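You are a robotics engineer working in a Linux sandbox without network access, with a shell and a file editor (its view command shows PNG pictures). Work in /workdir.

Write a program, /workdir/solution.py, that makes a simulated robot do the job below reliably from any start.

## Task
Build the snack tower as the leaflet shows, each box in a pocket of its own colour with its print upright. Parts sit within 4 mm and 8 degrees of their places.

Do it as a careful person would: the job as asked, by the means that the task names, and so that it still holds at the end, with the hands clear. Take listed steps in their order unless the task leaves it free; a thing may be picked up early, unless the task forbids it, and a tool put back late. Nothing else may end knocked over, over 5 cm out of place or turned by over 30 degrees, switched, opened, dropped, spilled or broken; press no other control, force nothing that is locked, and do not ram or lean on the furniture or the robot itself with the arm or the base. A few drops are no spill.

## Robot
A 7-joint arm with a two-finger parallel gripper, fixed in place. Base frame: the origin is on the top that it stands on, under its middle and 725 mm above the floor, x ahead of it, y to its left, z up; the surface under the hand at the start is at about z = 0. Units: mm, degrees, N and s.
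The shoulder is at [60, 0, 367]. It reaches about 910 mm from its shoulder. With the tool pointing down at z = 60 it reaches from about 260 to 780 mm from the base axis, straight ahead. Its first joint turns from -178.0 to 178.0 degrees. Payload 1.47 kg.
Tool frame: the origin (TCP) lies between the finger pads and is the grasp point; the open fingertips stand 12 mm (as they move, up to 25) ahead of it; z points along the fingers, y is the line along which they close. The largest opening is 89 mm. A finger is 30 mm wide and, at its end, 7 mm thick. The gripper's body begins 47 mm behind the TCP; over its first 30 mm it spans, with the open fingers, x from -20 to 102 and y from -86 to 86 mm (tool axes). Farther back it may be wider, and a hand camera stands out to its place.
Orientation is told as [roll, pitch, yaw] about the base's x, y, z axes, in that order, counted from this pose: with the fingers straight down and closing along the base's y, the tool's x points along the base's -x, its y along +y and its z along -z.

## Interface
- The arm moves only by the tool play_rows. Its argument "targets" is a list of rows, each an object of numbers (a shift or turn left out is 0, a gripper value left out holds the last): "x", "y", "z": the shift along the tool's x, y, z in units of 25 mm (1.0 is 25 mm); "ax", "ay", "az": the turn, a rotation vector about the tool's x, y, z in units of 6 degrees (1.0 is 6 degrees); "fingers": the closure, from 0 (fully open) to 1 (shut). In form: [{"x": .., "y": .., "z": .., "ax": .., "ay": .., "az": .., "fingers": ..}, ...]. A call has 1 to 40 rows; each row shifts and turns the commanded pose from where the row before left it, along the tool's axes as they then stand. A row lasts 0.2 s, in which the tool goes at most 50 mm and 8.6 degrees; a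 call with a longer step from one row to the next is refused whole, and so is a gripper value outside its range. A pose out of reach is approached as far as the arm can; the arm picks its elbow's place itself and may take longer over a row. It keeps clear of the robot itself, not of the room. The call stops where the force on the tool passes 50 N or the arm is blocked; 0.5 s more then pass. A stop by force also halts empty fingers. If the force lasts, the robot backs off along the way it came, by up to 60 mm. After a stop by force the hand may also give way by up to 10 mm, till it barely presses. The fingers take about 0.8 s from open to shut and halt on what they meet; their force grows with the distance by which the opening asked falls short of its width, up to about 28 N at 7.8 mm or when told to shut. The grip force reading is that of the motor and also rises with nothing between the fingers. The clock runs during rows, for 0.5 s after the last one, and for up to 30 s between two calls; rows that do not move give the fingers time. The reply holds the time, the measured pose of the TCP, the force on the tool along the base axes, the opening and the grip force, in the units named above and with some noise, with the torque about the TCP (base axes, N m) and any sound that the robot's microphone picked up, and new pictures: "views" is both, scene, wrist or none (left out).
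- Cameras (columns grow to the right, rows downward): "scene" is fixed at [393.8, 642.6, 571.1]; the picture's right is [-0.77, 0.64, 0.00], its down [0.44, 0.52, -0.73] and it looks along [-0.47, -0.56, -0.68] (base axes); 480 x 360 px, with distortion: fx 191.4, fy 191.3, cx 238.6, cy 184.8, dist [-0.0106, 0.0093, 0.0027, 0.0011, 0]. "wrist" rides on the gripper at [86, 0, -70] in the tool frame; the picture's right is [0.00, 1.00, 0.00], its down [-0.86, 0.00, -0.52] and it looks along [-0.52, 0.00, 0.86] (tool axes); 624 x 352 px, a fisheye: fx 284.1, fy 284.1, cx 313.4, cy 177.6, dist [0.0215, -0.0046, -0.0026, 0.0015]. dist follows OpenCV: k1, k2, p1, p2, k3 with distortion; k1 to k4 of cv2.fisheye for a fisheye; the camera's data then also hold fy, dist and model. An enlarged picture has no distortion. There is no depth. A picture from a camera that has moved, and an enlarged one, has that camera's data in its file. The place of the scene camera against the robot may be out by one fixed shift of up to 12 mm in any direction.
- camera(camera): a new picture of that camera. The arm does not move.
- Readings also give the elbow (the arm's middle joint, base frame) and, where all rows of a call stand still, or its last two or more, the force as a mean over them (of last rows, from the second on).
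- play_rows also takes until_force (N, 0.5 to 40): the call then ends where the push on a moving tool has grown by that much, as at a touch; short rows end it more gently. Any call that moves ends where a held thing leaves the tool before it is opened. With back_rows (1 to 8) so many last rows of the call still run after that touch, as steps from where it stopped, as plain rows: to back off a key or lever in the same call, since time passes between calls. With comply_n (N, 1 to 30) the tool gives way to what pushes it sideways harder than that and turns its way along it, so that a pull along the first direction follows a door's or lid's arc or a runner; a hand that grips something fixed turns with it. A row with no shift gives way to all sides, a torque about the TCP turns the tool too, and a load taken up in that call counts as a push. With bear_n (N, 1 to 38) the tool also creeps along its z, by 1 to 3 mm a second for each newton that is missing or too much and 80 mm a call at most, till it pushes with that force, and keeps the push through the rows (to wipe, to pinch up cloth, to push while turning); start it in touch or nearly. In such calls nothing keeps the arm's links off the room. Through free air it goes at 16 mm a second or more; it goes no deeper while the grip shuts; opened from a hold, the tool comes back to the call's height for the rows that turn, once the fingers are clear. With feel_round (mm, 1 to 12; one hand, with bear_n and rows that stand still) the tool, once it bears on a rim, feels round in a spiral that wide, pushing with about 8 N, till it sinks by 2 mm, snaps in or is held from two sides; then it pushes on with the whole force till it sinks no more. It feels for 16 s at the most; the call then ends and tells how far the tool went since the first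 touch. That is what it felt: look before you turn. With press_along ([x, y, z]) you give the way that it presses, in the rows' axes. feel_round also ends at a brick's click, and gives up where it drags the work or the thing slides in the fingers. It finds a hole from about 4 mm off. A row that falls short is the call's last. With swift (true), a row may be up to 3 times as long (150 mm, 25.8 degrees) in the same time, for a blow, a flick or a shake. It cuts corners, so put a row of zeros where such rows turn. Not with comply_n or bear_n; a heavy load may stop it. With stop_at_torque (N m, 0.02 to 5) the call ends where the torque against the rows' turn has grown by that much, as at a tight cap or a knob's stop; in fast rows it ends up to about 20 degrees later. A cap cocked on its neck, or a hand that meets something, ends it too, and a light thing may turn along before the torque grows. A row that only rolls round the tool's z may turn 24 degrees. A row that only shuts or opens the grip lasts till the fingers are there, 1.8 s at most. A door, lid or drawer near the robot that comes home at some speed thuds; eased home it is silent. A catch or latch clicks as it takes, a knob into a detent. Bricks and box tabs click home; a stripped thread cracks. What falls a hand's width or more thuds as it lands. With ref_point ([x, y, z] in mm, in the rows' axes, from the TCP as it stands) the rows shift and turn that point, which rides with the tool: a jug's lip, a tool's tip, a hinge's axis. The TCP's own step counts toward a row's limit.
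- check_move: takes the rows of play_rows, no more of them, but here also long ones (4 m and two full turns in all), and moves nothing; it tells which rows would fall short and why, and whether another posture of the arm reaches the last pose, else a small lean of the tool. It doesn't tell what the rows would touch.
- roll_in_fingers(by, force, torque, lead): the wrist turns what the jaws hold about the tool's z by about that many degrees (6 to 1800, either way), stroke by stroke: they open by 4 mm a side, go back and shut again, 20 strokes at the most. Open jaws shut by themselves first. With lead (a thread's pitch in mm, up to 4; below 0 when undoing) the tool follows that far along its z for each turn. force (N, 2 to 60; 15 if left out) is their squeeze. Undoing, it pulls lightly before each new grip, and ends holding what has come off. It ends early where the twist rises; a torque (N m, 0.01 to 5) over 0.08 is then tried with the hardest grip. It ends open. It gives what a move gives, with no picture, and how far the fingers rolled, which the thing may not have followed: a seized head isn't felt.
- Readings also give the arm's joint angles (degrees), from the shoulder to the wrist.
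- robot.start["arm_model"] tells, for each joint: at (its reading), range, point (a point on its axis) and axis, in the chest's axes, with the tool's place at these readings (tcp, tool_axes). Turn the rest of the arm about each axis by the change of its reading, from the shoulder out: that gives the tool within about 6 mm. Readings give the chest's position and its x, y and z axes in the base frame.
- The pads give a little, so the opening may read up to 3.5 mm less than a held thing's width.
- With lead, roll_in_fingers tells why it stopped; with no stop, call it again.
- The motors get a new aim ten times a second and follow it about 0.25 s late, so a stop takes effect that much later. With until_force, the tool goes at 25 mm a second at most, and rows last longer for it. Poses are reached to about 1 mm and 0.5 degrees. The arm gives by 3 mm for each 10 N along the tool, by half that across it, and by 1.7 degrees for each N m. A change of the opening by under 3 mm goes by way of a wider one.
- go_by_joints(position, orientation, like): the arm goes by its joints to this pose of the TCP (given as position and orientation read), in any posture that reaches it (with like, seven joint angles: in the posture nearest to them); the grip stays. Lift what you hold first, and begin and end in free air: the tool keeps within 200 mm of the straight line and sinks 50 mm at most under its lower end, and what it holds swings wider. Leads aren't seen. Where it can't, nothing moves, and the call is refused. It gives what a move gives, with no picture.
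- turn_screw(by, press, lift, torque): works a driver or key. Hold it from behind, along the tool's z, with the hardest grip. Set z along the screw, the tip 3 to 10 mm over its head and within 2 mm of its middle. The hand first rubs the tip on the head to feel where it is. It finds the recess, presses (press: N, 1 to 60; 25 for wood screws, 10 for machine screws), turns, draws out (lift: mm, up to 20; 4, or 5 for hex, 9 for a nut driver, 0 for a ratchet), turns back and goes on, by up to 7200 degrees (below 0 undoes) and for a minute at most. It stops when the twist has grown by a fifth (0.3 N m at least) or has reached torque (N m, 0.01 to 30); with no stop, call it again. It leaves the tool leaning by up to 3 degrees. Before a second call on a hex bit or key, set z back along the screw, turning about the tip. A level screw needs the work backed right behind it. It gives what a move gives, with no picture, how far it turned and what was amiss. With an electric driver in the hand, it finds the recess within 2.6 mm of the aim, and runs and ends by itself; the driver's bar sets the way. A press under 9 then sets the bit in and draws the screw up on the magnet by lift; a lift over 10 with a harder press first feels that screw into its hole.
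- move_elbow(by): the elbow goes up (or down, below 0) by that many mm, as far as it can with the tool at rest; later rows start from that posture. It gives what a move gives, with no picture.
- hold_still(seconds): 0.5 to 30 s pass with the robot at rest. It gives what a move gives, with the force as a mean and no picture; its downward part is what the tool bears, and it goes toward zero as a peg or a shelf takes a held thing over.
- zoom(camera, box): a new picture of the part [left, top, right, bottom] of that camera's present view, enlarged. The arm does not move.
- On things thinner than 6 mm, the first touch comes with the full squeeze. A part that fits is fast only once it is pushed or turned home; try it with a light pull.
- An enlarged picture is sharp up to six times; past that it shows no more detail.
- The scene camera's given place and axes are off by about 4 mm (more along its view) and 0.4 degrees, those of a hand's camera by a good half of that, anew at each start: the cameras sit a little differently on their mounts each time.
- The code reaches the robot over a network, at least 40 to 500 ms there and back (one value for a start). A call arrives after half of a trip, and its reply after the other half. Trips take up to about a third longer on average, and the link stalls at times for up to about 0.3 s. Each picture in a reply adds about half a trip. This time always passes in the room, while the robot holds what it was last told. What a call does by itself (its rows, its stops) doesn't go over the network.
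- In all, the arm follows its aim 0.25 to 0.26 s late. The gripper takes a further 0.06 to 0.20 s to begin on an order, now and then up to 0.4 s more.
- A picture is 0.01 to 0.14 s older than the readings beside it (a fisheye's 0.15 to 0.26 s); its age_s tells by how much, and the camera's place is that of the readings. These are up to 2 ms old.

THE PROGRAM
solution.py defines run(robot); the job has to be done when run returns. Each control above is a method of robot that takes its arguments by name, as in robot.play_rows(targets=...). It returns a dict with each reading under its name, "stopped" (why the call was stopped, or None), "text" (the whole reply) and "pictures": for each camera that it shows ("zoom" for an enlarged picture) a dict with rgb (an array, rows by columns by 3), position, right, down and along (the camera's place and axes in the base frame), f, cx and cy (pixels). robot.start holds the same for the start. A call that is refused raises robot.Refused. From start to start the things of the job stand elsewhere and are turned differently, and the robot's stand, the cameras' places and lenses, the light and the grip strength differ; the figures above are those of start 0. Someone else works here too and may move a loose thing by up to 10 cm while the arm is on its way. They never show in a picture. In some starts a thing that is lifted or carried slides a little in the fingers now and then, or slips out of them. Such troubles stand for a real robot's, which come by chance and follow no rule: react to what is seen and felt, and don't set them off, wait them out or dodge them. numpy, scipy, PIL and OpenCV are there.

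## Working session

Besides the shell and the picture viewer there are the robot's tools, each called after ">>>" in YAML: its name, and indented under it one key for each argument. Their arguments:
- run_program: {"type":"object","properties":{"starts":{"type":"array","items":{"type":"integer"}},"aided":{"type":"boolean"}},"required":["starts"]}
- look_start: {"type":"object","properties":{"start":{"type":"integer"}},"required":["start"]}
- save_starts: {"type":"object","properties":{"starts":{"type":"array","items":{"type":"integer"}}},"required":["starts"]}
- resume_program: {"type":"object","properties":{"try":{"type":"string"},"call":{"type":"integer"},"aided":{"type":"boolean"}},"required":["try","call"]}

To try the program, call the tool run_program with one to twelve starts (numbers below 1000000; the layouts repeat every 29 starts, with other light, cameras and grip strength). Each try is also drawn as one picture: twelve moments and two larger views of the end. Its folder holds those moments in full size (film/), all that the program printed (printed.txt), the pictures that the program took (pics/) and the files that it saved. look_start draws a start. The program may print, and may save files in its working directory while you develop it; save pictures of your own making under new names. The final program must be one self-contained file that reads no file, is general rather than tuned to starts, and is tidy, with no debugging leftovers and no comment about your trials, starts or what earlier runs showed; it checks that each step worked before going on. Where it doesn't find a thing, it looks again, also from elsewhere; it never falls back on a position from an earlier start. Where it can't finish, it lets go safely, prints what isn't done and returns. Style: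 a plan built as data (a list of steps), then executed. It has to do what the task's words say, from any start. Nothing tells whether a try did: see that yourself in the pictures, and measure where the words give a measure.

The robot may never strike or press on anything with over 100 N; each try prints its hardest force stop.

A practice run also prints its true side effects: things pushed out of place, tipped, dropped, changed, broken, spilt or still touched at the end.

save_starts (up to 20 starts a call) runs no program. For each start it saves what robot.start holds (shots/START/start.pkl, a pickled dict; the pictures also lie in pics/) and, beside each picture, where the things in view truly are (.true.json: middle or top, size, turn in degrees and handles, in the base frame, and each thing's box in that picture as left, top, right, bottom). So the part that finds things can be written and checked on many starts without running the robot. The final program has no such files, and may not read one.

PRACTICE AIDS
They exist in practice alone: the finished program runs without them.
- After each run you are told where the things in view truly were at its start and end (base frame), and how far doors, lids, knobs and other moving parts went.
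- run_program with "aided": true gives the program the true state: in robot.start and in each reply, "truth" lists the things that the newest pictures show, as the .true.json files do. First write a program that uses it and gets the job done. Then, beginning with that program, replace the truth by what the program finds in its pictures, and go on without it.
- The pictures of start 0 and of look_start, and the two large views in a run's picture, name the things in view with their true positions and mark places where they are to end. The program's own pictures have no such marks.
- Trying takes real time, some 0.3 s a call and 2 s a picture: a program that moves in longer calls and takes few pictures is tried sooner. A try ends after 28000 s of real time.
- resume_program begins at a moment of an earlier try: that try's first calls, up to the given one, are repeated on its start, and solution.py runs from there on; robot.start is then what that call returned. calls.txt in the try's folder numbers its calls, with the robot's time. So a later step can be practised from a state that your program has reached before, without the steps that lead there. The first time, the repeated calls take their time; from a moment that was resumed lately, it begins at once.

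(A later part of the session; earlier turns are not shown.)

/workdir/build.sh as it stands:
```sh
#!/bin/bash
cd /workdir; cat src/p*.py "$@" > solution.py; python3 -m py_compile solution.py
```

```bash
cd /workdir; ./build.sh dev/log.py; cat src/p1_geometry.py src/p2_things.py
```

```text
"""Builds the snack tower.

The program keeps a model of the table and of everything on it, fitted to
pictures from the hand's camera. PLAN lists the leaflet's steps. Each step
finds its part, plans a grasp that also suits the part's seat, measures how
the part lies in the fingers, puts it in, and looks whether it sits there.
Units: mm, N; angles are in degrees except joint angles, which are radians.
"""
import time
from collections import namedtuple
from dataclasses import dataclass
from functools import lru_cache
from itertools import product

import cv2
import numpy as np
from scipy import ndimage
from scipy.linalg import block_diag
from scipy.spatial.transform import Rotation

# ---------------------------------------------------------------- geometry

UP = np.array([0.0, 0.0, 1.0])


def shift(x=0.0, y=0.0, z=0.0):
    pose = np.eye(4)
    pose[:3, 3] = x, y, z
    return pose


def twist(rotvec, offset=(0, 0, 0)):
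    """The pose with this rotation vector (radians) and this origin."""
    pose = shift(*offset)
    pose[:3, :3] = cv2.Rodrigues(np.asarray(rotvec, float))[0]
    return pose


def turn(axis, degrees):
    return twist(np.radians(degrees) * np.eye(3)["xyz".index(axis)])


def inverse(pose):
    return np.linalg.inv(pose)


def carry(pose, points):
    """Points moved by a pose, or by each pose of a stack."""
    return points @ np.swapaxes(pose[..., :3, :3], -1, -2) + pose[..., None, :3, 3]


def rotvec_of(pose):
    return Rotation.from_matrix(pose[..., :3, :3]).as_rotvec()


def norm(vectors):
    return np.sqrt((np.asarray(vectors) ** 2).sum(-1))


def unit(vectors):
    return vectors / (norm(vectors)[..., None] + 1e-12)


def apart(a, b):
    """Distance and angle between two poses."""
    return norm(a[..., :3, 3] - b[..., :3, 3]), np.degrees(norm(rotvec_of(inverse(a) @ b)))


def within(a, b, mm, degrees):
    distance, angle = apart(a, b)
    return (distance < mm) & (angle < degrees)


def between(a, b, share):
    pose = a @ twist(rotvec_of(inverse(a) @ b) * share)
    pose[:3, 3] = a[:3, 3] + share * (b[:3, 3] - a[:3, 3])
    return pose


def tilt_of(pose):
    return np.degrees(np.arccos(np.clip(pose[..., 2, 2], -1, 1)))


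def yaw_of(pose):
    return np.degrees(np.arctan2(pose[..., 1, 0], pose[..., 0, 0]))


def steps(low, high, pitch):
    """Evenly spread values from low to high, at most a pitch apart."""
    return np.linspace(low, high, int(np.ceil((high - low) / pitch - 1e-6)) + 1)


def lattice(*axes):
    return np.stack(np.meshgrid(*axes, indexing="ij"), -1).reshape(-1, len(axes))


# A block or an elliptic cylinder round its z axis; bore is the half size of a hole along z.
Solid = namedtuple("Solid", "pose half bore round colour")


def block(colour, width, depth, z0, z1, at=np.eye(4), bore=(0, 0), is_round=False):
    return Solid(at @ shift(z=(z0 + z1) / 2), np.array([width, depth, z1 - z0]) / 2,
                 np.array(bore) / 2, is_round, colour)


def cylinder(colour, diameter, z0, z1, at=np.eye(4), bore=0):
    return block(colour, diameter, diameter, z0, z1, at, (bore, bore), True)


def placed(solids, pose):
    return [solid._replace(pose=pose @ solid.pose) for solid in solids]


def outline_distance(solid, half, x, y):
    if solid.round:
        return (np.hypot(x / half[0], y / half[1]) - 1) * min(half[:2])
    x, y = np.abs(x) - half[0], np.abs(y) - half[1]
    return np.hypot(np.maximum(x, 0), np.maximum(y, 0)) + np.minimum(np.maximum(x, y), 0)


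def distance_to(solid, points):
    local = (points - solid.pose[:3, 3]) @ solid.pose[:3, :3]
    x, y, z = local[..., 0], local[..., 1], np.abs(local[..., 2]) - solid.half[2]
    side = outline_distance(solid, solid.half, x, y)
    if solid.bore[0]:
        side = np.maximum(side, -outline_distance(solid, solid.bore, x, y))
    return np.hypot(np.maximum(side, 0), np.maximum(z, 0)) + np.minimum(np.maximum(side, z), 0)


def clearance(solids, centres, radii, enough=40.0):
    """For each set of spheres (centres: sets x spheres x 3), its least gap to the solids."""
    gaps = np.full(len(centres), float(enough))
    if len(centres):
        low, high = centres.min(1), centres.max(1)
        middle, spread = (low + high) / 2, norm(high - low) / 2 + radii.max()
        for solid in solids:
            near = np.flatnonzero(distance_to(solid, middle) - spread < gaps)
            if len(near):
                gaps[near] = np.minimum(gaps[near], (distance_to(solid, centres[near]) - radii).min(1))
    return gaps


def slab_span(start, way, half):
    way = np.where(np.abs(way) < 1e-9, 1e-9, way)
    a, b = (-half - start) / way, (half - start) / way
    return np.minimum(a, b), np.maximum(a, b)


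def outline_span(solid, half, start, ways):
    if not solid.round:
        (x0, x1), (y0, y1) = (slab_span(start[k], ways[:, k], half[k]) for k in (0, 1))
        return np.maximum(x0, y0), np.minimum(x1, y1)
    start, ways = start[:2] / half[:2], ways[:, :2] / half[:2]
    a, b = (ways ** 2).sum(1) + 1e-15, ways @ start
    square = b * b - a * (start @ start - 1)
    root = np.sign(square) * np.sqrt(np.abs(square))
    return (-b - root) / a, (-b + root) / a


def cast(solids, origin, ways):
    """How far each ray goes and which solid it meets first (-1: none)."""
    depth, index = np.full(len(ways), np.inf), np.full(len(ways), -1)
    for k, solid in enumerate(solids):
        offset = solid.pose[:3, 3] - origin
        radius, far = norm(solid.half), norm(offset)
        cone = np.sqrt(far ** 2 - radius ** 2) if far > radius else -np.inf
        rays = np.flatnonzero(ways @ offset > cone)
        if not len(rays):
            continue
        start, local = -offset @ solid.pose[:3, :3], ways[rays] @ solid.pose[:3, :3]
        (a, b), (z0, z1) = outline_span(solid, solid.half, start, local), slab_span(start[2], local[:, 2], solid.half[2])
        a, b = np.maximum(a, z0), np.minimum(b, z1)
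        if solid.bore[0]:
            c, d = outline_span(solid, solid.bore, start, local)
            a = np.where((c < a) & (a < d), d, a)
        hit = (a < b) & (a > 0) & (a < depth[rays])
        depth[rays[hit]], index[rays[hit]] = a[hit], k
    return depth, index


def edges_of(solid, eye, pitch):
    """Points along a solid's edges, as seen from the eye, and the edges' directions there."""
    points, tangents = [], []

    def line(a, b):
        a, b = np.array(a), np.array(b)
        count = max(1, int(norm(b - a) / pitch))
        points.append(a + np.outer((np.arange(count) + 0.5) / count, b - a))
        tangents.append(np.tile(unit(b - a), (count, 1)))

    top = solid.half[2]
    for half in [solid.half[:2]] + [solid.bore] * bool(solid.bore[0]):
        if solid.round:
            angle = np.linspace(0, 2 * np.pi, max(8, int(np.pi * half.sum() / pitch)), endpoint=False)
            for z in (-top, top):
                points.append(np.c_[half[0] * np.cos(angle), half[1] * np.sin(angle), 0 * angle + z])
                tangents.append(unit(np.c_[-half[0] * np.sin(angle), half[1] * np.cos(angle), 0 * angle]))
            seen = ((eye - solid.pose[:3, 3]) @ solid.pose[:3, :3])[:2] / half
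            spread = np.arccos(min(1.0, 1 / (norm(seen) + 1e-9)))
            uprights = [half * (np.cos(a), np.sin(a)) for a in np.arctan2(seen[1], seen[0]) + np.array([-spread, spread])]
        else:
            uprights = [half * sign for sign in ((1, 1), (-1, 1), (-1, -1), (1, -1))]
            for z, k in product((-top, top), range(4)):
                line((*uprights[k - 1], z), (*uprights[k], z))
        for corner in uprights:
            line((*corner, -top), (*corner, top))
    return carry(solid.pose, np.vstack(points)), np.vstack(tangents) @ solid.pose[:3, :3].T


def skin_of(solid, pitch):
    """Patches that cover a solid: their middles, and their normals scaled by their areas."""
    def middles(half):
        count = int(np.ceil(2 * half / pitch))
        return ((np.arange(count) + 0.5) / count * 2 - 1) * half

    points, faces, top = [], [], solid.half[2]
    for half, outward in [(solid.half[:2], 1)] + [(solid.bore, -1)] * bool(solid.bore[0]):
        if solid.round:
            angle = np.linspace(0, 2 * np.pi, max(6, int(np.pi * half.sum() / pitch)), endpoint=False)
            corners = half * np.c_[np.cos(angle), np.sin(angle)]
        else:
            ends = half * np.array([(1, 1), (-1, 1), (-1, -1), (1, -1)])
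            corners = np.vstack([np.linspace(a, b, int(np.ceil(norm(b - a) / pitch)), endpoint=False)
                                 for a, b in zip(ends, np.roll(ends, -1, 0))])
        sides, zero = np.roll(corners, -1, 0) - corners, np.zeros(len(corners))
        levels = middles(top)
        for z in levels:
            points.append(np.c_[corners + sides / 2, zero + z])
            faces.append(np.c_[sides[:, 1], -sides[:, 0], zero] * outward * 2 * top / len(levels))
    if solid.bore[0]:
        lid = (corners + sides / 2) * (1 + solid.half[:2] / solid.bore) / 2
    else:
        lid = lattice(middles(solid.half[0]), middles(solid.half[1]))
        lid = lid[outline_distance(solid, solid.half, *lid.T) < 0]
    area = (np.pi if solid.round else 4) * (solid.half[:2].prod() - solid.bore.prod())
    for side in (-1, 1):
        points.append(np.c_[lid, np.full(len(lid), side * top)])
        faces.append(np.tile(side * area / len(lid) * UP, (len(lid), 1)))
    return carry(solid.pose, np.vstack(points)), np.vstack(faces) @ solid.pose[:3, :3].T


def lowest(solids):
    """The height of the solids' lowest point."""
    def drop(solid):
        reach = np.abs(solid.pose[2, :3]) * solid.half
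        return reach[2] + (norm(reach[:2]) if solid.round else reach[:2].sum())
    return min(solid.pose[2, 3] - drop(solid) for solid in solids)


def spheres_of(solids):
    """Spheres that fill the solids, each a little larger than would just fit."""
    centres, radii = [], []
    for solid in solids:
        radius = solid.half.min()
        inner = lattice(*(steps(radius - h, h - radius, 1.5 * radius) for h in solid.half))
        if solid.round:
            inner[:, :2] /= np.maximum(1, norm(inner[:, :2] / np.maximum(solid.half[:2] - radius, 1e-6)))[:, None]
        centres.append(carry(solid.pose, inner))
        radii.append(np.full(len(inner), 1.1 * radius))
    return np.vstack(centres), np.concatenate(radii)


# ---------------------------------------------------------------- the things

DARK, WHITE, TAN, RED, BLUE, GREEN, PINK, PURPLE, HAND = range(9)


@dataclass(eq=False)
class Kind:
    name: str
    colour: int
    solids: list        # its shape, in a frame whose z is up when it stands
    half: np.ndarray    # half its overall size
    fold: int           # so many turns about its z look alike
    rests: list         # the ways in which it lies still, upright first


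UPRIGHT = [np.eye(4)]
ROUNDING = 1.4       # of the boxes' edges
BOARD_TOP = 8.0
BASE_FLOOR, TIER_FLOOR = 12.0, 8.0
SHOULDER = 84.0      # from the post's foot to where the tier rests
STEM_SEAT = 36.0     # from the tier's underside to the bottom of the hole in its hub


def pocket_pose(angle, radius):
    return turn("z", angle) @ shift(radius) @ turn("z", 90)


BASE_POCKETS = [pocket_pose(45 * k, 68.2) for k in range(8)]
TIER_POCKETS = [pocket_pose(90 * k, 51.1) for k in range(4)]


def box_kind(name, colour, width, height):
    return Kind(name, colour, [block(colour, width, 18, 0, height)], np.array([width, 18, height]) / 2, 2,
                UPRIGHT + [turn("x", 90), turn("y", 90)])


RED_BOX = box_kind("red wafer box", RED, 40, 80)
BLUE_BOX = box_kind("blue wafer box", BLUE, 40, 80)
GREEN_BOX = box_kind("green mint box", GREEN, 36, 56)
BOXES = (RED_BOX, BLUE_BOX, GREEN_BOX)

BASE = Kind("tower base", PINK,
            [cylinder(TAN, 200, 0, 11.5), cylinder(PINK, 182.4, 11.5, 38, bore=176.7),
             block(WHITE, 37, 37, 11.5, 29.6, bore=(27.8, 27.8))]
            + [block((RED, BLUE)[k % 2], 48, 25.8, 11.5, 33.6, at, (42.8, 20.4)) for k, at in enumerate(BASE_POCKETS)],
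            np.array([100, 100, 19.0]), 4, UPRIGHT)
POST = Kind("centre post", WHITE,
            [cylinder(WHITE, 42, 20.4, 84.3), block(WHITE, 24, 24, 0, 20.4), block(WHITE, 18, 18, 84.3, 97)],
            np.array([21, 21, 50.0]), 4, UPRIGHT + [turn("x", 90) @ turn("z", roll) for roll in (0, 30, 60)])
TIER = Kind("upper tier", PINK,
            [cylinder(TAN, 150, 0, 7.5), cylinder(PINK, 143.6, 7.5, 28, bore=138), cylinder(WHITE, 40, 7.5, 58, bore=7)]
            + [block(GREEN, 43.8, 25.9, 7.5, 24.2, at, (38.4, 20.2)) for at in TIER_POCKETS],
            np.array([75, 75, 29.0]), 4, UPRIGHT)
FLOWER = Kind("flower topper", PURPLE,
              [block(PURPLE, 34, 19.7, -1.5, 1.5, turn("z", 60 * k) @ shift(15, 0, 56) @ turn("y", -42), is_round=True)
               for k in range(6)] + [cylinder(GREEN, 5.8, 0, 52), cylinder(TAN, 15.6, 54, 61.6)],
              np.array([29, 26, 35.0]), 6, UPRIGHT + [turn("x", 70), turn("x", 180)])
LEAFLET = Kind("leaflet", WHITE,
               [block(WHITE, 297, 420, -3, 0, shift(-96, 0, 2) @ turn("y", -62) @ shift(148.5)),
                block(WHITE, 190, 420, 0, 3), block(HAND, 60, 300, 3, 200, shift(55))],
               np.array([96, 210, 132.0]), 1, UPRIGHT)


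def board_kind(name, fittings):
    return Kind(name, TAN, [block(TAN, 260, 270, 0, BOARD_TOP)] + fittings, np.array([130, 135, 10.0]), 1, UPRIGHT)


WAFER_BOARD = board_kind("wafer board", [
    block(TAN, *size, BOARD_TOP, 20, shift(x, y), np.subtract(size, 8))
    for x, y in lattice([-86, 0, 86], [-88, 0, 88]) for size in [(36, 52) if x * y < 0 else (30, 52)]])
MINT_BOARD = board_kind("mint board", [block(TAN, 30, 48, BOARD_TOP, 20, shift(-93, y), (22, 40)) for y in (-102, -34, 34, 102)]
                        + [cylinder(TAN, 20, BOARD_TOP, 34, shift(40, 92), 7)])

# The table's frame has its x toward the back wall. A second wall stands at its right end,
# and a bench with other work on it adjoins its left end. The arm stays near the table's front.
TABLE_HALF = np.array([400.0, 625.0])
ROOM = [block(DARK, 4000, 4000, -200, 0),
        block(WHITE, 400, 4000, 0, 1600, shift(595)), block(WHITE, 4000, 400, 0, 1600, shift(0, -820)),
        block(HAND, 400, 4000, 0, 1600, shift(-1100)), block(HAND, 700, 600, 0, 90, shift(50, 985)), block(HAND, 300, 600, 0, 290, shift(290, 1100))]


class Thing:
    def __init__(self, kind, pose):
        self.kind, self.pose = kind, pose
        self.carrier = None     # the part of the tower that it sits in
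        self.views = []         # pictures that show it where it is
        self.leans = False      # it doesn't lie flat on the ground
        self.failures = 0       # attempts to move it that came to nothing

    @property
    def solids(self):
        return placed(self.kind.solids, self.pose)

    @property
    def middle(self):
        return (self.pose @ shift(z=self.kind.half[2]))[:3, 3]


def twins(kind, pose):
    """All the poses in which the thing looks as it does in this one."""
    return [pose @ turn("z", 360 * k / kind.fold) for k in range(kind.fold)]


def nearest_twin(kind, pose, like):
    return min(twins(kind, pose), key=lambda twin: apart(twin, like)[1])


def end_for_end(kind, pose):
    return pose @ shift(z=2 * kind.half[2]) @ turn("y", 180)
```

```bash
cd /workdir; cat src/p3_arm.py src/p7_eyes.py
```

```text
# ---------------------------------------------------------------- the robot

OPEN = 88.7
SPARE = 14.0      # the open fingers stand this much wider than what they are to take
DOWN = np.diag([-1.0, 1.0, -1.0, 1.0])     # the tool's pose at orientation zero
PAD_CORNERS = lattice([-14, 14], [1, 6], [-1])

STAND = [block(DARK, 270, 345, 68, 100, shift(5, 42.5)),
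         cylinder(DARK, 200, 0, 68),
         cylinder(DARK, 56, 100, 1600, shift(-100, 170)),
         cylinder(DARK, 84, 100, 122, shift(-100, 170))]
COLUMN = [cylinder(WHITE, 130, 100, 430, shift(60, 0))]


class Trouble(Exception):
    """Something did not go as planned."""


def gape(width):
    """How far the fingers open for a thing of this width."""
    return min(width + SPARE, OPEN)


def finger_tip(opening):
    """How far the fingertips stand ahead of the TCP; the fingers swing on 55 mm links."""
    return np.sqrt(55 ** 2 - (opening / 2 - 9) ** 2) - 29.9


def finger_solids(opening):
    half, tip = opening / 2, finger_tip(opening)
    return [block(HAND, width, outer - inner, tip - back, tip - front, shift(y=side * (half + (inner + outer) / 2)))
            for side in (-1, 1)
            for width, inner, outer, front, back in ((30, 0, 7, 0, 40), (28, 1, 13, 17, 44), (30, 3, 24, 36, 60),
                                                     (30, 10, 42, 50, 84))]


PALM = [block(HAND, 42, 104, -92, -47), block(HAND, 92, 84, -165, -88, shift(-6)),
        block(HAND, 40, 44, -98, -58, shift(90)), block(HAND, 50, 24, -122, -92, shift(58))]


@lru_cache(maxsize=None)
def hand_spheres(opening):
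    """Spheres that cover the hand, and the fingertips as they stand once they have closed a little."""
    centres, radii = spheres_of(finger_solids(opening) + PALM)
    knuckles = [carry(solid.pose, lattice([-1, 1], [np.sign(solid.pose[1, 3])], [1]) * (solid.half - 6))
                for solid in finger_solids(opening) if solid.half.min() > 8]
    tips = np.vstack([(PAD_CORNERS + (0, gap / 2, finger_tip(gap))) * (1, side, 1)
                      for gap in (opening, opening - SPARE) for side in (-1, 1)])
    return np.vstack([centres, *knuckles, tips]), np.r_[radii, np.full(2 * len(knuckles), 6), np.ones(len(tips))]


def hand_gaps(solids, poses, opening, load=None):
    """The least gap that the hand, and the points of what it holds, leave in each pose."""
    centres, radii = hand_spheres(opening)
    if load is not None:
        centres, radii = np.vstack([centres, load]), np.r_[radii, np.ones(len(load))]
    return clearance(solids + STAND + COLUMN, carry(poses, centres), radii)


def pieces(start, goal, pitch):
    """The poses that cut a straight way into rows."""
    distance, angle = apart(start, goal)
    count = max(1, int(np.ceil(max(distance / pitch, angle / 7))))
    return [between(start, goal, (k + 1) / count) for k in range(count)]


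class Chain:
    """The arm's kinematics. Every method takes stacks of postures or poses."""
    LINK_RADII = np.array([50, 52, 58, 68, 58, 58, 60, 64, 82, 70, 70, 70])

    def __init__(self, start):
        model = start["arm_model"]
        chest = np.round(start["chest position"])
        self.at = np.radians(model["at"])
        self.low, self.high = np.radians(model["range"]).T
        self.points, self.axes = np.array(model["point"]) + chest, unit(np.array(model["axis"], float))
        self.tool = shift(*(model["tcp"] + chest))
        self.tool[:3, :3] = Rotation.from_matrix(np.array(model["tool_axes"]).T).as_matrix()
        self.cross = np.array([np.cross(np.eye(3), axis) for axis in self.axes])

    def forward(self, q):
        """The tool's poses, and a point and the direction of each joint's axis."""
        angle = (q - self.at)[..., None, None]
        turns = np.eye(3) + np.sin(angle) * self.cross + (1 - np.cos(angle)) * (self.cross @ self.cross)
        pose = np.tile(np.eye(4), (len(q), 1, 1))
        rot, origin = pose[:, :3, :3], pose[:, :3, 3]
        points, axes = np.empty((2, len(q), 7, 3))
        for k in range(7):
            points[:, k], axes[:, k] = rot @ self.points[k] + origin, rot @ self.axes[k]
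            rot = rot @ turns[:, k]
            origin = points[:, k] - rot @ self.points[k]
        pose[:, :3, :3], pose[:, :3, 3] = rot, origin
        return pose @ self.tool, points, axes

    def jacobian(self, q):
        pose, points, axes = self.forward(q)
        moves = np.cross(axes, pose[:, None, :3, 3] - points) / 300
        return pose, np.concatenate([moves, axes], 2).transpose(0, 2, 1)

    def solve(self, goals, q, rounds=30):
        """Postures that reach the goals, found from q with little swivel of the elbow."""
        q, active = np.array(q, float), np.arange(len(q))
        ease = np.array([1, 1, 0.03, 1, 1, 1, 50])
        for _ in range(rounds):
            pose, jac = self.jacobian(q[active])
            error = np.c_[(goals[active, :3, 3] - pose[:, :3, 3]) / 300, np.cross(pose[:, :3, 2], goals[active, :3, 2])]
            eased = jac * ease
            step = eased.transpose(0, 2, 1) @ np.linalg.solve(eased @ jac.transpose(0, 2, 1) + 4e-4 * np.eye(6), error[..., None])
            step = step[..., 0] / np.maximum(1, np.abs(step[:, :6, 0]).max(1, keepdims=True) / 0.5)
            q[active, :6] = np.clip(q[active] + step, self.low + 0.04, self.high - 0.04)[:, :6]
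            active = active[norm(error) > 5e-4]
            if not len(active):
                break
        pose = self.forward(q)[0]
        roll = np.arctan2((goals[:, :3, 0] * pose[:, :3, 1]).sum(1), (goals[:, :3, 0] * pose[:, :3, 0]).sum(1))
        q[:, 6] = (q[:, 6] + roll + np.pi) % (2 * np.pi) - np.pi
        reached = (norm(goals[:, :3, 3] - pose[:, :3, 3]) < 0.5) & (norm(goals[:, :3, 2] - pose[:, :3, 2]) < 0.004)
        return q, reached & (np.abs(q[:, 6]) < self.high[6] - 0.1)

    def postures(self, goals, widely=False):
        """Postures for the goals, with the index of the goal that each reaches."""
        wrist = goals[:, :3, 3] - 200 * goals[:, :3, 2] - self.points[0]
        bearing = np.arctan2(wrist[:, 1], wrist[:, 0])
        seeds = [(0, 0, 0, 2.0, bend, 0.8, 0) for bend in (0, 1.5, -1.5)]
        if widely:
            seeds += [(-swivel, lean, swivel, 2.2, bend, 0.8, 0) for swivel in (-1.2, -0.6, 0.6, 1.2)
                      for lean in (-0.5, 0.6) for bend in (1.2, -1.2)]
            seeds += [(np.pi, -0.6, swivel, 2.0, bend, 0.8, 0) for swivel in (-2.6, 2.6) for bend in (1.2, -1.2)]
        which = np.repeat(np.arange(len(goals)), len(seeds))
        q = np.tile(np.array(seeds, float), (len(goals), 1))
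        q[:, 0] = (q[:, 0] + bearing[which] + np.pi) % (2 * np.pi) - np.pi
        q, reached = self.solve(goals[which], q)
        keep = np.flatnonzero(reached)
        keep = keep[np.unique(np.c_[which[keep], np.round(q[keep, :6] / 0.4)], axis=0, return_index=True)[1]]
        return q[keep], which[keep]

    def strain(self, q):
        """A cost for postures that are twisted, close to a limit or close to singular."""
        room = np.minimum(q - self.low, self.high - q)
        weakest = np.linalg.svd(self.jacobian(q)[1], compute_uv=False)[:, -1]
        return (0.5 * np.abs(q[:, 2]) + 0.3 * np.abs(q[:, 4]) + 6 * np.maximum(0.25 - room, 0).sum(1)
                + 8 * np.maximum(0.25 - weakest, 0))

    def links(self, q):
        """The middles of spheres that cover the arm, from the flange back."""
        pose, points, axes = self.forward(q)
        tcp, way, wrist = pose[:, :3, 3], pose[:, :3, 2], points[:, 5]
        centres = ([tcp - back * way for back in (180, 215, 255)]
                   + [wrist - back * axes[:, 4] for back in (0, 70, 140, 210, 280)] + [points[:, 3]]
                   + [points[:, 1] + share * (points[:, 3] - points[:, 1]) for share in (0.75, 0.5, 0.25)])
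        return np.stack(centres, 1)


class Arm:
    """Moves the robot and keeps track of the pose that it was last told."""

    def __init__(self, robot):
        self.robot, self.chain = robot, Chain(robot.start)
        self.read(robot.start)
        self.opening = OPEN

    def read(self, reply, aim=None):
        self.reply = reply
        self.pose = shift(*reply["position"])
        self.pose[:3, :3] = Rotation.from_euler("xyz", reply["orientation"], degrees=True).as_matrix() @ DOWN[:3, :3]
        self.q, self.width = np.radians(reply["joint angles"]), reply["width"]
        on_aim = aim is not None and not reply["stopped"] and within(aim, self.pose, 5, 2.5)
        self.aim = aim if on_aim else self.pose
        return on_aim

    def follow(self, poses, **options):
        """Goes through poses that lie a row apart; tells whether it got to the last."""
        for first in range(0, len(poses), 40):
            part = [self.aim, *poses[first:first + 40]]
            moves = [inverse(a) @ b for a, b in zip(part, part[1:])]
            rows = [dict(zip(("x", "y", "z", "ax", "ay", "az"),
                             np.r_[move[:3, 3] / 25, np.degrees(rotvec_of(move)) / 6].tolist())) for move in moves]
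            if not self.read(self.robot.play_rows(targets=rows, **options), part[-1]):
                return False
        return True

    def line(self, goal, pitch=40.0, **options):
        """Goes straight to the goal; tells whether it got there."""
        return self.follow(pieces(self.aim, goal, pitch), **options)

    def feel_round(self, radius, force):
        """Bears down and feels round for a hole."""
        self.read(self.robot.play_rows(targets=[{"z": 0}] * 5, bear_n=force, feel_round=radius,
                                       press_along=(-self.pose[2, :3]).tolist()))

    def settle(self, goal):
        """Takes out what is left between the measured pose and the goal."""
        for _ in range(3):
            if within(self.pose, goal, 0.5, 0.35):
                break
            self.line(self.aim @ inverse(self.pose) @ goal)

    def fingers(self, opening):
        closure = float(np.clip(1 - opening / OPEN, 0, 1))
        self.read(self.robot.play_rows(targets=[{"fingers": closure}]), self.aim)
        self.opening = opening

    def swing(self, q):
        """Goes to a posture by the joints, in hops that keep close to straight lines."""
        start = self.q
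        path = start + np.linspace(0, 1, 25)[:, None] * (q - start)
        poses = self.chain.forward(path)[0]
        tcp, first = poses[:, :3, 3], 0
        while first < len(path) - 1:
            last = len(path) - 1
            while last > first + 1:
                part = tcp[first:last + 1]
                if (norm(part - np.linspace(part[0], part[-1], len(part))).max() < 130
                        and part[:, 2].min() > min(part[0, 2], part[-1, 2]) - 30):
                    break
                last -= 1
            orientation = Rotation.from_matrix((poses[last] @ DOWN)[:3, :3]).as_euler("xyz", degrees=True)
            try:
                arrived = self.read(self.robot.go_by_joints(position=tcp[last].tolist(), orientation=orientation.tolist(),
                                                            like=np.degrees(path[last]).tolist()), poses[last])
            except self.robot.Refused:
                stations = [self.aim, *poses[first + 1:last + 1]]
                arrived = self.follow([pose for a, b in zip(stations, stations[1:]) for pose in pieces(a, b, 30)])
            if not arrived:
                raise Trouble(self.reply["stopped"] or "the arm fell short")
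            first = last

    def gaps(self, solids, q, opening, load=None):
        """The least gap that the arm, the hand and what it holds leave in each posture."""
        return np.minimum(hand_gaps(solids, self.chain.forward(q)[0], opening, load), self.link_gaps(solids, q))

    def link_gaps(self, solids, q):
        links, radii = self.chain.links(q), self.chain.LINK_RADII
        return np.minimum(clearance(solids + STAND, links, radii) + 5, clearance(COLUMN, links[:, :5], radii[:5]) + 15)

    def route(self, solids, goal, load=None, margin=18, rounds=30):
        """Postures that lead clear of everything to the goal, or None. Clear ways grow from both ends till two meet."""
        ends, random = np.array([self.q, goal]), np.random.default_rng(0)
        tight = self.gaps(solids, ends, self.opening, load) - 2

        def clear_share(starts, stops):
            """How much of each straight way is clear; close to the ends it may be as tight as they are."""
            shares = np.linspace(0, 1, 4 + int(np.abs(stops - starts).max() / 0.05))
            q = (starts[:, None] + shares[:, None] * (stops - starts)[:, None]).reshape(-1, 7)
            needed = np.minimum(margin, (tight + 40 * np.abs(q[:, None] - ends).max(2)).min(1))
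            clear = (self.gaps(solids, q, self.opening, load) >= needed).reshape(len(starts), -1)
            return shares[np.maximum(clear.cumprod(1).sum(1) - 1, 0)]

        def tightened(way):
            """The way with its bends left out or flattened, as far as it stays clear."""
            for _ in range(6):
                for k in range(len(way) - 2, 0, -1):
                    before, bend, after = way[k - 1:k + 2]
                    if clear_share(before[None], after[None])[0] == 1:
                        del way[k]
                        continue
                    bends = bend + random.uniform(0, 1, (12, 7)) ** 2 * (np.clip(bend, *np.sort([before, after], 0)) - bend)
                    clear = np.minimum(*(clear_share(np.tile(end, (len(bends), 1)), bends) for end in (before, after))) == 1
                    way[k] = min([bend, *bends[clear]], key=lambda q: norm(q - before) + norm(q - after))
            return way[1:]

        lifts = np.array([shift(x, y, z) for z in (60, 130, 220) for x, y in ((0, 0), (-60, 0), (0, 60), (0, -60))])
        trees, tried = [[[q]] for q in ends], set()
        for age in range(rounds):
            tips = [np.array([way[-1] for way in tree]) for tree in trees]
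            lengths = [np.array([norm(np.diff(way, axis=0)).sum() for way in tree]) for tree in trees]
            costs = norm(tips[0][:, None] - tips[1]) + (lengths[0][:, None] + lengths[1]) / max(age, 1)
            pairs = [pair for pair in zip(*np.unravel_index(np.argsort(costs, None)[:600], costs.shape)) if pair not in tried][:16]
            tried.update(pairs)
            for i, j in pairs:
                if clear_share(tips[0][[i]], tips[1][[j]])[0] == 1:
                    return tightened(trees[0][i] + trees[1][j][::-1])
            for tree, own in zip(trees, tips):
                aims = ends[0] + random.uniform(0, 1, (24, 1)) * (ends[1] - ends[0]) + random.normal(0, 0.3 + 0.04 * age, (24, 7))
                if age == 0:
                    aims[:len(lifts)] = self.chain.solve(lifts @ self.chain.forward(own)[0], np.tile(own, (len(lifts), 1)))[0]
                nearest = norm(aims[:, None] - own).argmin(1)
                moves = np.clip(aims, self.chain.low + 0.1, self.chain.high - 0.1) - own[nearest]
                moves /= np.maximum(1, np.abs(moves).max(1, keepdims=True))
                shares = clear_share(own[nearest], own[nearest] + moves)
                tree += [tree[k] + [own[k] + share * move] for k, move, share in zip(nearest, moves, shares) if share > 0.15]
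        return None

    def travel(self, solids, goal, load=None):
        route = self.route(solids, goal, load)
        if route is None:
            raise Trouble("no clear way")
        for q in route:
            self.swing(q)


# ---------------------------------------------------------------- looking

PICTURE_LAG = 0.5      # pictures are older than the readings, so the arm rests this long (s) before each


def facing(eye, target, roll):
    """A camera's pose at the eye, looking at the target and rolled about that line."""
    along = unit(target - eye)
    right = unit(np.cross(along, (1.0, 0.01, 0.02)))
    pose = shift(*eye)
    pose[:3, :3] = np.c_[right, np.cross(along, right), along]
    return pose @ turn("z", roll)


def way_up(bearing, slant):
    """The direction that leans from straight up by the slant, toward the bearing."""
    return (turn("z", bearing) @ turn("y", slant))[:3, 2]


class Eyes:
    """Takes pictures with the hand's camera, and brings it to where it sees well."""

    def __init__(self, arm):
        self.arm, self.lens = arm, Lens()
        self.fisheye = arm.robot.start["pictures"]["wrist"]

    def shoot(self, target=None, span=None):
        """An enlarged picture that reaches a span (mm) round the target; without one, a wide picture."""
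        height, width = self.fisheye["rgb"].shape[:2]
        middle, half = np.array([self.fisheye["cx"], self.fisheye["cy"]]), 0.7 * self.fisheye["f"]
        if target is not None:
            local = carry(inverse(self.arm.pose @ MOUNT), target[None])[0]
            middle = middle + self.fisheye["f"] * np.arctan2(norm(local[:2]), local[2]) * unit(local[:2])
            half = min(half, max(24, self.fisheye["f"] * np.arctan(span / norm(local))))
        middle = np.clip(middle, 24, (width - 24, height - 24))
        box = np.r_[np.maximum(middle - half, 0), np.minimum(middle + half, (width, height))]
        time.sleep(PICTURE_LAG)
        view = View(self.arm.robot.zoom(camera="wrist", box=box.tolist())["pictures"]["zoom"], self.lens)
        view.hand = placed(finger_solids(self.arm.width) + PALM[:1], view.reported @ inverse(MOUNT))
        return view

    def go_to_see(self, target, solids, distance, cost_of, screens=()):
        """Aims the camera at the target from the cheapest direction; cost_of prices the camera's z and x axes."""
        ways = [UP] + [way_up(bearing, slant) for slant in (18, 36, 54) for bearing in range(slant, slant + 360, 40)]
        ways = np.array(ways)[cast(screens, target, np.array(ways))[0] > distance]
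        cameras = np.array([facing(target + way * distance * far, target, roll)
                            for way in ways for far in (1, 1.35) for roll in range(0, 360, 45)]).reshape(-1, 4, 4)
        cost = cost_of(cameras[:, :3, 2], cameras[:, :3, 0]) + norm(cameras[:, :3, 3] - target) / distance
        tools = cameras @ inverse(MOUNT)
        roomy = np.flatnonzero(hand_gaps(solids, tools, self.arm.opening) > 25)
        order = roomy[np.argsort(cost[roomy])]
        for batch in np.array_split(order, len(order) // 60 + 1):
            q, which = self.arm.chain.postures(tools[batch])
            total = cost[batch][which] + 0.4 * self.arm.chain.strain(q) + 0.15 * np.abs(q - self.arm.q).max(1, initial=0)
            clear = np.flatnonzero(self.arm.gaps(solids, q, self.arm.opening) > 25) if len(q) else []
            for k in sorted(clear, key=total.__getitem__)[:4]:
                try:
                    self.arm.travel(solids, q[k])
                    return True
                except Trouble:
                    continue
        return False


def looking(way, right=None):
    """A price for camera poses by how far their direction, and perhaps their roll, is from the one wanted."""
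    def cost_of(ways, rights):
        cost = 4 * np.arccos((ways @ way).clip(-1, 1))
        return cost if right is None else cost + 1 - rights @ right
    return cost_of


FROM_ABOVE = looking(-UP)
```

```bash
cd /workdir; cat src/p6_world.py src/p8_plan.py
```

```text
# ---------------------------------------------------------------- what is where

FIXTURES = (LEAFLET, WAFER_BOARD, MINT_BOARD)
STOCK = {LEAFLET: 1, BASE: 1, TIER: 1, WAFER_BOARD: 1, MINT_BOARD: 1,
         RED_BOX: 4, BLUE_BOX: 4, GREEN_BOX: 4, FLOWER: 1, POST: 1}


def busyness(thing, views):
    """How much more the views vary at a board's fittings than they do all over it."""
    fittings = [carry(thing.pose, skin_of(solid, 8)[0]) for solid in thing.kind.solids[1:]]
    groups = [carry(thing.pose, skin_of(thing.kind.solids[0], 12)[0])] + fittings
    samples = [[] for _ in groups]
    for view in views:
        shade = ndimage.gaussian_gradient_magnitude(np.log(view.rgb[..., 0] + 6), 1)
        plain = ~grown(likeness(view.rgb, TAN) < 0.3, 2)
        for points, found in zip(groups, samples):
            pixels, depth = view.project(points)
            columns, rows = pixels[view.shows(pixels) & (depth > 0)].astype(int).T
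            found += list(shade[rows, columns][plain[rows, columns]])
    usual = np.percentile(samples[0] or [1], 30)
    return sum(min(np.median(found) / usual, 8) - 4 for found in samples[1:] if len(found) > 20)


class World:
    """The table and the things that are known to be on it."""

    def __init__(self, table):
        self.table, self.things = table, []

    def all_of(self, kind):
        return [thing for thing in self.things if thing.kind is kind]

    def missing(self):
        return [kind for kind, count in STOCK.items() if len(self.all_of(kind)) < count]

    def solids(self, *without):
        return [solid for thing in self.things if thing not in without for solid in thing.solids]

    def scenery(self, *without):
        """What a picture shows besides these things."""
        return self.solids(*without) + [block(DARK, *2 * TABLE_HALF - 16, -30, 0, self.table)]

    def obstacles(self, *without):
        return self.solids(*without) + placed(ROOM, self.table)

    def ground(self, thing):
        """The height of what is under the thing: the table, a board or a floor of the tower."""
        floors = [other.solids[0] for other in self.things
                  if other.kind in (WAFER_BOARD, MINT_BOARD, BASE, TIER) and other.kind is not thing.kind]
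        above = thing.middle + 5 * UP
        return 0 if thing.kind in FIXTURES + (BASE,) else max(0, above[2] - cast(floors, above, -UP[None])[0][0])

    def laid_down(self, thing):
        """The nearest pose in which the thing would lie still on the ground."""
        ups = [turn("z", yaw)[:3, :3] @ rest[2, :3] for rest in thing.kind.rests for yaw in np.arange(0, 360, 360 / thing.kind.fold)]
        up = thing.pose[2, :3]
        if thing.kind in BOXES:
            ups.append(-UP)
        if thing.kind is POST:
            ups.append(unit(up * (1, 1, 0)))
        axis = thing.pose[:3, :3] @ max(ups, key=lambda candidate: candidate @ up)
        level = twist(unit(np.cross(axis, UP)) * np.arccos(min(axis[2], 1)))
        pose = shift(*thing.middle) @ level @ shift(*-thing.middle) @ thing.pose
        return shift(z=self.ground(thing) - lowest(placed(thing.kind.solids, pose))) @ pose

    def best_sighting(self, search, lying, leaning):
        """Of the poses that these lead to, lying still or leaning, the one that suits the views best."""
        sightings = [search.judge(self.laid_down(Thing(search.kind, pose)), RESTING) for pose in lying]
        if search.kind not in FIXTURES + (BASE,):
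            starts = leaning + [max(sightings, key=lambda sighting: sighting.share).thing.pose]
            for pose in starts:
                sightings.append(search.judge(pose, FREE))
                sightings[-1].thing.leans = True
        most = max(1, *(sighting.area for sighting in sightings))
        return max(sightings, key=lambda s: s.share + s.area / most - 0.15 * s.thing.leans)

    def discover(self, kind, views, frame=None, half=TABLE_HALF, heights=(4,)):
        """Looks for one more thing of this kind within a rectangle, and notes it if it is there."""
        search = Search(kind, views, self.scenery())
        step = max(5, search.size / 12)
        flat, free = np.array([step, step, 0, 0, 0, 10]), np.array([step, step, step, 10, 10, 10])
        for guesses in search.guesses(self.table if frame is None else frame, half, heights, 3):
            lying = np.array([search.climb(self.laid_down(Thing(kind, pose)), flat) for pose in guesses[:len(kind.rests)]])
            leaning = np.array([search.climb(pose, free) for pose in guesses])
            leaning = search.climb(leaning[search.score(leaning)[0].argmax()], free / 2)
            sighting = self.best_sighting(search, lying[np.argsort(-search.score(lying)[0])[:3]], [leaning])
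            self.last = sighting
            if search.convinces(sighting):
                thing = sighting.thing
                if kind in (WAFER_BOARD, MINT_BOARD):
                    ways = [Thing(board, thing.pose @ turn("z", yaw)) for board in (WAFER_BOARD, MINT_BOARD)
                            if not self.all_of(board) for yaw in (0, 90, 180, 270)]
                    thing = max(ways, key=lambda way: busyness(way, views))
                    fit(thing, views, self.scenery(), reach=8)
                thing.views = list(views)
                self.things.append(thing)
                return thing
        return None

    def discover_all(self, views, **where):
        for kind in STOCK:
            while kind in self.missing() and self.discover(kind, views, **where):
                pass

    def riders(self, thing):
        """The thing and all that sits in it."""
        return [thing] + [rider for other in self.things if other.carrier is thing for rider in self.riders(other)]

    def move(self, thing, pose):
        change = pose @ inverse(thing.pose)
        for rider in self.riders(thing):
            rider.pose = change @ rider.pose

    def forget(self, thing):
        for rider in self.riders(thing):
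            self.things.remove(rider)

    def track(self, thing, views, prior=None):
        """Brings the thing's pose up to date if the views show it near its place; None if they show too little of it."""
        if prior is None:
            prior = trust(1.5, 1.5) if thing.leans else trust((4, 4, 0.05), (0.05, 0.05, 5))
        trial = Thing(thing.kind, thing.pose)
        share, count = fit(trial, views, self.scenery(thing), prior, reach=5)
        if count < 25:
            return None
        if share > 0.55:
            self.move(thing, trial.pose)
        return share > 0.55

    def is_gone(self, thing, view):
        """Whether the view plainly shows that the thing isn't where it was."""
        pixel, depth = view.project(thing.middle)
        if depth < 0 or not view.shows(pixel, 20):
            return False
        search = Search(thing.kind, [view], self.scenery(thing))
        agreed, seen = search.score(thing.pose[None])
        if agreed[0] > -0.5 * seen[0] or seen[0] < search.least_area / 2:
            return False
        return fit(Thing(thing.kind, thing.pose), [view], self.scenery(thing), trust(2, 2), reach=4)[0] < 0.55

    def study(self, thing, view):
        """Works out from a close view and the earlier ones just how a loose thing lies; tells whether it is there."""
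        kind, views = thing.kind, thing.views + [view]
        if self.is_gone(thing, view):
            return False
        poses = [thing.pose]
        if kind in (POST, FLOWER):
            poses = [thing.pose @ turn("z", 360 / kind.fold * share) for share in (0, 0.25, 0.5, 0.75)]
        if kind is POST and tilt_of(thing.pose) > 20:
            poses += [end_for_end(kind, pose) for pose in poses]
        found = self.best_sighting(Search(kind, views, self.scenery(thing)), poses, poses * thing.leans).thing
        thing.pose, thing.leans, thing.views = found.pose, found.leans, views
        return self.track(thing, [view]) is not False

    def print_side(self, thing):
        """Above zero if the brand, a pale band on both faces, is at the box's top end; near zero if that isn't seen."""
        half, total, weight = thing.kind.half, 0.0, 1.0
        for view, side in product(thing.views, (-1, 1)):
            band = lattice(np.linspace(-0.75, 0.75, 14), [side], np.linspace(0.62, 0.8, 5)) * half
            points = carry(thing.pose, np.vstack([band, band * (1, 1, -1)]) + (0, 0, half[2]))
            pixels, depth = view.project(points)
            square_on = side * thing.pose[:3, 1] @ unit(view.eye - thing.middle)
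            reach = cast(self.solids(thing) + view.hand + STAND, view.eye, unit(points - view.eye))[0]
            seen = (view.shows(pixels) & (depth > 0) & (reach > norm(points - view.eye))).reshape(2, -1).all(0)
            if square_on > 0.2 and seen.sum() > 20:
                rgb = view.colours(pixels.reshape(2, -1, 2))[:, seen] + 3
                paler = (rgb.min(-1) / rgb.max(-1)).mean(1) @ (1, -1)
                worth = square_on * seen.mean() * (view.f / depth.mean()) ** 2
                total, weight = total + worth * paler, weight + worth
        return total / weight


# ---------------------------------------------------------------- planning how to take a thing and set it down

# The fingers close across this width, turned by any of the yaws about the frame's z. They aim at one of the
# heights and reach past it by one of the depths; band is the half width and the heights of what a pad can touch.
# They may come askew by one of the skews; the thing then tips to lie flat against them as they close.
Grip = namedtuple("Grip", "width yaws heights depths band cost skews frame", defaults=[(0,), np.eye(4)])


def box_grips(kind):
    width, thickness, height = 2 * kind.half
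    heights, depths = (height - 14, height - 22, height / 2, 10), (12, 6, 3, 0, -6)
    return [Grip(thickness, (0, 180), heights, depths, (width / 2, 0, height), 0, (0, -14, 14)),
            Grip(width, (90, 270), heights, depths, (thickness / 2, 0, height), 1.0, (0, -9, 9)),
            Grip(height, (0, 180), (-8, 0, 8), (6, 3, 0), (thickness / 2, -width / 2, width / 2), 2.5, (0, -7, 7),
                 shift(z=height / 2) @ turn("x", 90) @ turn("y", 90))]


GRIPS = {**{kind: box_grips(kind) for kind in BOXES},
         POST: [Grip(42, range(0, 360, 15), (66,), (14, 4), (1, 21, 84), 0),
                Grip(42, range(0, 360, 30), (40,), (8,), (1, 21, 84), 0.5)],
         TIER: [Grip(40, range(0, 360, 15), (44,), (13, 6), (1, 28, 58), 0)],
         FLOWER: [Grip(52, range(0, 360, 60), (66,), (16, 12, 8), (15, 63, 69), 0),
                  Grip(58, range(30, 360, 60), (66,), (14, 8), (1, 63, 69), 1.5)]}

# The tool's poses in the thing's frame: entries before the fingers close, poses after.
Grasps = namedtuple("Grasps", "entries poses widths costs")
Move = namedtuple("Move", "cost entry grasp width goal to_take to_set")     # the last two: postures in free air

TIGHT, ROOMY = 2.0, 20.0       # the least gap beside a thing, and in free air


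@lru_cache(maxsize=None)
def grasps_of(kind, askew):
    found = []
    for grip in GRIPS[kind]:
        poses = np.array([shift(z=height) @ turn("z", yaw) @ turn("y", tilt) @ DOWN @ shift(z=depth - finger_tip(grip.width))
                          for yaw, tilt, height, depth in product(grip.yaws, range(-180, 180, 15), grip.heights, grip.depths)])
        band = lattice(steps(-grip.band[0], grip.band[0], 2), steps(*grip.band[1:], 2))
        across = np.cross(poses[:, :3, 1], UP)
        touched = (band[:, :1] * across[:, None] + band[:, 1:] * UP - poses[:, None, :3, 3]) @ poses[:, :3, :3]
        back = finger_tip(grip.width) - touched[..., 2]
        touching = (np.abs(touched[..., 0]) < 15) & (back > 0) & (back < 38)
        pivots = np.array([shift(z=z) for z in (touched[..., 2] * touching).sum(1) / np.maximum(touching.sum(1), 1)])
        share, poses = touching.sum(1) / touching.sum(1).max(), grip.frame @ poses
        costs = grip.cost + 0.4 * (1 / np.maximum(share, 0.01) - 1)
        if kind is FLOWER:      # the camera should see the stem past the petals
            aslant = np.degrees(np.arccos(unit((poses @ MOUNT)[:, :3, 3])[:, 2]))
            costs += 4 * np.clip((38 - aslant) / 16, 0, 1) ** 2
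        centres, radii = hand_spheres(gape(grip.width))
        for skew in grip.skews if askew else (0,):
            entries = poses @ pivots @ turn("x", skew) @ inverse(pivots)
            fits = clearance(kind.solids, carry(entries, centres[radii > 1]), radii[radii > 1]) > 2.5
            found += [(entries[k], poses[k], grip.width, costs[k] + 3 * bool(skew)) for k in np.flatnonzero(fits & (share > 0.25))]
    return Grasps(*map(np.array, zip(*found)))


@lru_cache(maxsize=None)
def hull_of(kind):
    """Points spread over the thing."""
    points = np.vstack([edges_of(solid, 1e3 * UP, 8)[0] for solid in kind.solids] + [skin_of(solid, 14)[0] for solid in kind.solids])
    return points[np.unique(np.round(points / 9), axis=0, return_index=True)[1]]


def lean_cost(poses):
    """A price for how far the tool leans from pointing down; it may not point up."""
    lean = 180 - tilt_of(poses)
    return np.where(lean < 96, (lean / 55) ** 2, np.inf)


def gap_cost(gaps, least, ample):
    return np.where(gaps > least, 2 * np.clip((ample - gaps) / (ample - least), 0, 1) ** 2, np.inf)


class Planner:
    def __init__(self, arm, world, to_come=()):
        """to_come: solids that aren't there yet, but are to be reckoned with."""
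        self.arm, self.world, self.to_come = arm, world, list(to_come)

    def reach(self, poses, widths, solids, widely):
        """For each pose of the open hand, what it costs to get there and the best posture for it."""
        costs, postures = np.full(len(poses), np.inf), np.zeros((len(poses), 7))
        hand = costs.copy()
        for width in set(widths):
            same = np.flatnonzero((widths == width) & np.isfinite(lean_cost(poses)))
            hand[same] = gap_cost(hand_gaps(solids, poses[same], gape(width)), TIGHT, 9)
        possible = np.flatnonzero(np.isfinite(hand))
        if len(possible):
            q, which = self.arm.chain.postures(poses[possible], widely)
            if len(q):
                total = hand[possible[which]] + self.arm.chain.strain(q) + gap_cost(self.arm.link_gaps(solids, q), 8, 35)
                order = np.argsort(-total)
                costs[possible[which[order]]], postures[possible[which[order]]] = total[order], q[order]
        return costs, postures

    def way_out(self, q, direction, least, solids, opening, load=None, left=()):
        """The posture in which a straight way from q first comes into free air, at least so far off; else None.

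        load: points of what the hand holds; left: the solids of what stands between its open fingers at first.
        """
        distances = np.arange(0, least + 130, 10)
        poses = np.array([shift(*direction * d) for d in distances]) @ self.arm.chain.forward(q[None])[0][0]
        path, reached = self.arm.chain.solve(poses, np.tile(q, (len(poses), 1)))
        gaps = self.arm.gaps(solids, path, opening)
        smooth = np.abs(np.diff(path, axis=0, prepend=path[:1])).max(1) < 0.15
        passable = np.logical_and.accumulate(reached & smooth & (gaps > TIGHT - 0.5))
        if left:
            gaps = np.minimum(gaps, hand_gaps(left, poses, opening))
        if load is not None:
            loaded = self.arm.gaps(solids, path, opening, load)
            passable &= np.logical_and.accumulate(loaded > min(loaded[0], 0) - 2.5)
            gaps = np.minimum(gaps, loaded)
        ends = np.flatnonzero(passable & (distances >= least))
        if not len(ends) or gaps[ends].max() < ROOMY / 2:
            return None
        return path[ends[np.minimum(gaps[ends], ROOMY).argmax()]]

    def ways(self, q, kind, grasp, width, solids):
        """From the posture that holds the thing: free air for the empty hand, straight back, and with the thing, straight up."""
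        pose = self.arm.chain.forward(q[None])[0][0]
        own = placed(kind.solids, pose @ inverse(grasp))
        back = self.way_out(q, -pose[:3, 2], 50, solids, gape(width), left=own)
        up = None if back is None else self.way_out(q, UP, 30, solids, width, carry(inverse(grasp), hull_of(kind)))
        return None if up is None else (back, up)

    def cheapest(self, thing, grasps, goals, takes=None, widely=False):
        """The best move of the thing to one of the goals (poses with prices), or None; takes: postures for the grasps."""
        solids = self.world.obstacles(thing) + self.to_come
        poses = np.array([pose for pose, _ in goals])[:, None] @ grasps.poses
        prices = np.array([price for _, price in goals])[:, None] + grasps.costs + 1.5 * lean_cost(poses)
        order = np.argsort(prices, None)[:min(np.isfinite(prices).sum(), 2400)]
        best, leaving = None, {}
        for first in range(0, len(order), 200):
            at, by = np.unravel_index(order[first:first + 200], prices.shape)
            if best and prices[at[0], by[0]] > best.cost - 0.3:
                break
            costs, postures = self.reach(poses[at, by], grasps.widths[by], solids, widely)
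            costs += prices[at, by] + (0 if takes is None else 0.3 * norm((postures - takes[by])[:, 1:6]))
            for k in np.argsort(costs)[:12]:
                if costs[k] >= (best.cost if best else np.inf):
                    break
                details = thing.kind, grasps.poses[by[k]], grasps.widths[by[k]], solids
                if by[k] not in leaving:
                    leaving[by[k]] = (None, None) if takes is None else self.ways(takes[by[k]], *details)
                arriving = leaving[by[k]] and self.ways(postures[k], *details)
                if arriving:
                    best = Move(costs[k], grasps.entries[by[k]], *details[1:3], goals[at[k]][0], leaving[by[k]][0], arriving[1])
        return best

    def transfer(self, thing, choices, spurned=()):
        """The best way to take the thing and set it on a goal; the choices, lists of goals, are tried in turn.

        Grasps like the spurned ones cost more.
        """
        solids = self.world.obstacles(thing) + self.to_come

        @lru_cache(maxsize=None)
        def taking(widely):
            grasps = grasps_of(thing.kind, widely)
            costs, postures = self.reach(thing.pose @ grasps.entries, grasps.widths, solids, widely)
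            costs += lean_cost(thing.pose @ grasps.entries) + sum(3.0 * within(grasps.entries, other, 12, 20) for other in spurned)
            return grasps._replace(costs=grasps.costs + costs), postures

        best = None
        for goals, widely in product(filter(None, choices), (False, True)):
            if not best or best.cost > min(price for _, price in goals) + (7 if widely else 1.5):
                priced, postures = taking(widely)
                move = self.cheapest(thing, priced, goals, postures, widely)
                best = min(filter(None, (best, move)), key=lambda m: m.cost, default=None)
        return best

    def spots(self, thing, near, count=6):
        """Free places on the table, within easy reach."""
        points = carry(self.world.table, lattice(*(steps(70 - h, h - 70, 35) for h in TABLE_HALF), [0]))
        solids = self.world.solids(thing) + STAND
        room = np.min([clearance(solids, points[:, None] + z * UP, np.zeros(1), 200) for z in (5, 40, 80)], 0)
        room -= thing.kind.half[0]
        out = norm(points - (60, 0, 0))
        costs = gap_cost(room, 20, 90) + ((out - 480) / 200) ** 2 + norm(points - near) / 600
        chosen = []
        while len(chosen) < count and np.isfinite(costs.min()):
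            chosen.append((points[costs.argmin()], costs.min()))
            costs[norm(points - chosen[-1][0]) < 110] = np.inf
        return [(point, cost - chosen[0][1]) for point, cost in chosen]

    def asides(self, thing):
        """Goals on free places: standing, and dearer, lying with the top toward the robot, which makes it easy to stand up."""
        standing, lying = [], []
        for point, cost in self.spots(thing, thing.middle):
            standing += [(shift(*point) @ turn("z", yaw), cost + (12 if thing.kind is FLOWER else 5)) for yaw in range(0, 360, 30)]
            for rest, aside in product(thing.kind.rests[1:], (-40, 0, 40)):
                for pose in twins(thing.kind, resting(thing.kind, rest)):
                    heading = np.degrees(np.arctan2(-point[1], 60 - point[0]) - np.arctan2(pose[1, 2], pose[0, 2]))
                    if tilt_of(pose) < 120:
                        lying.append((shift(*point) @ turn("z", heading + aside) @ pose, cost + 14))
        return [standing, lying]
```

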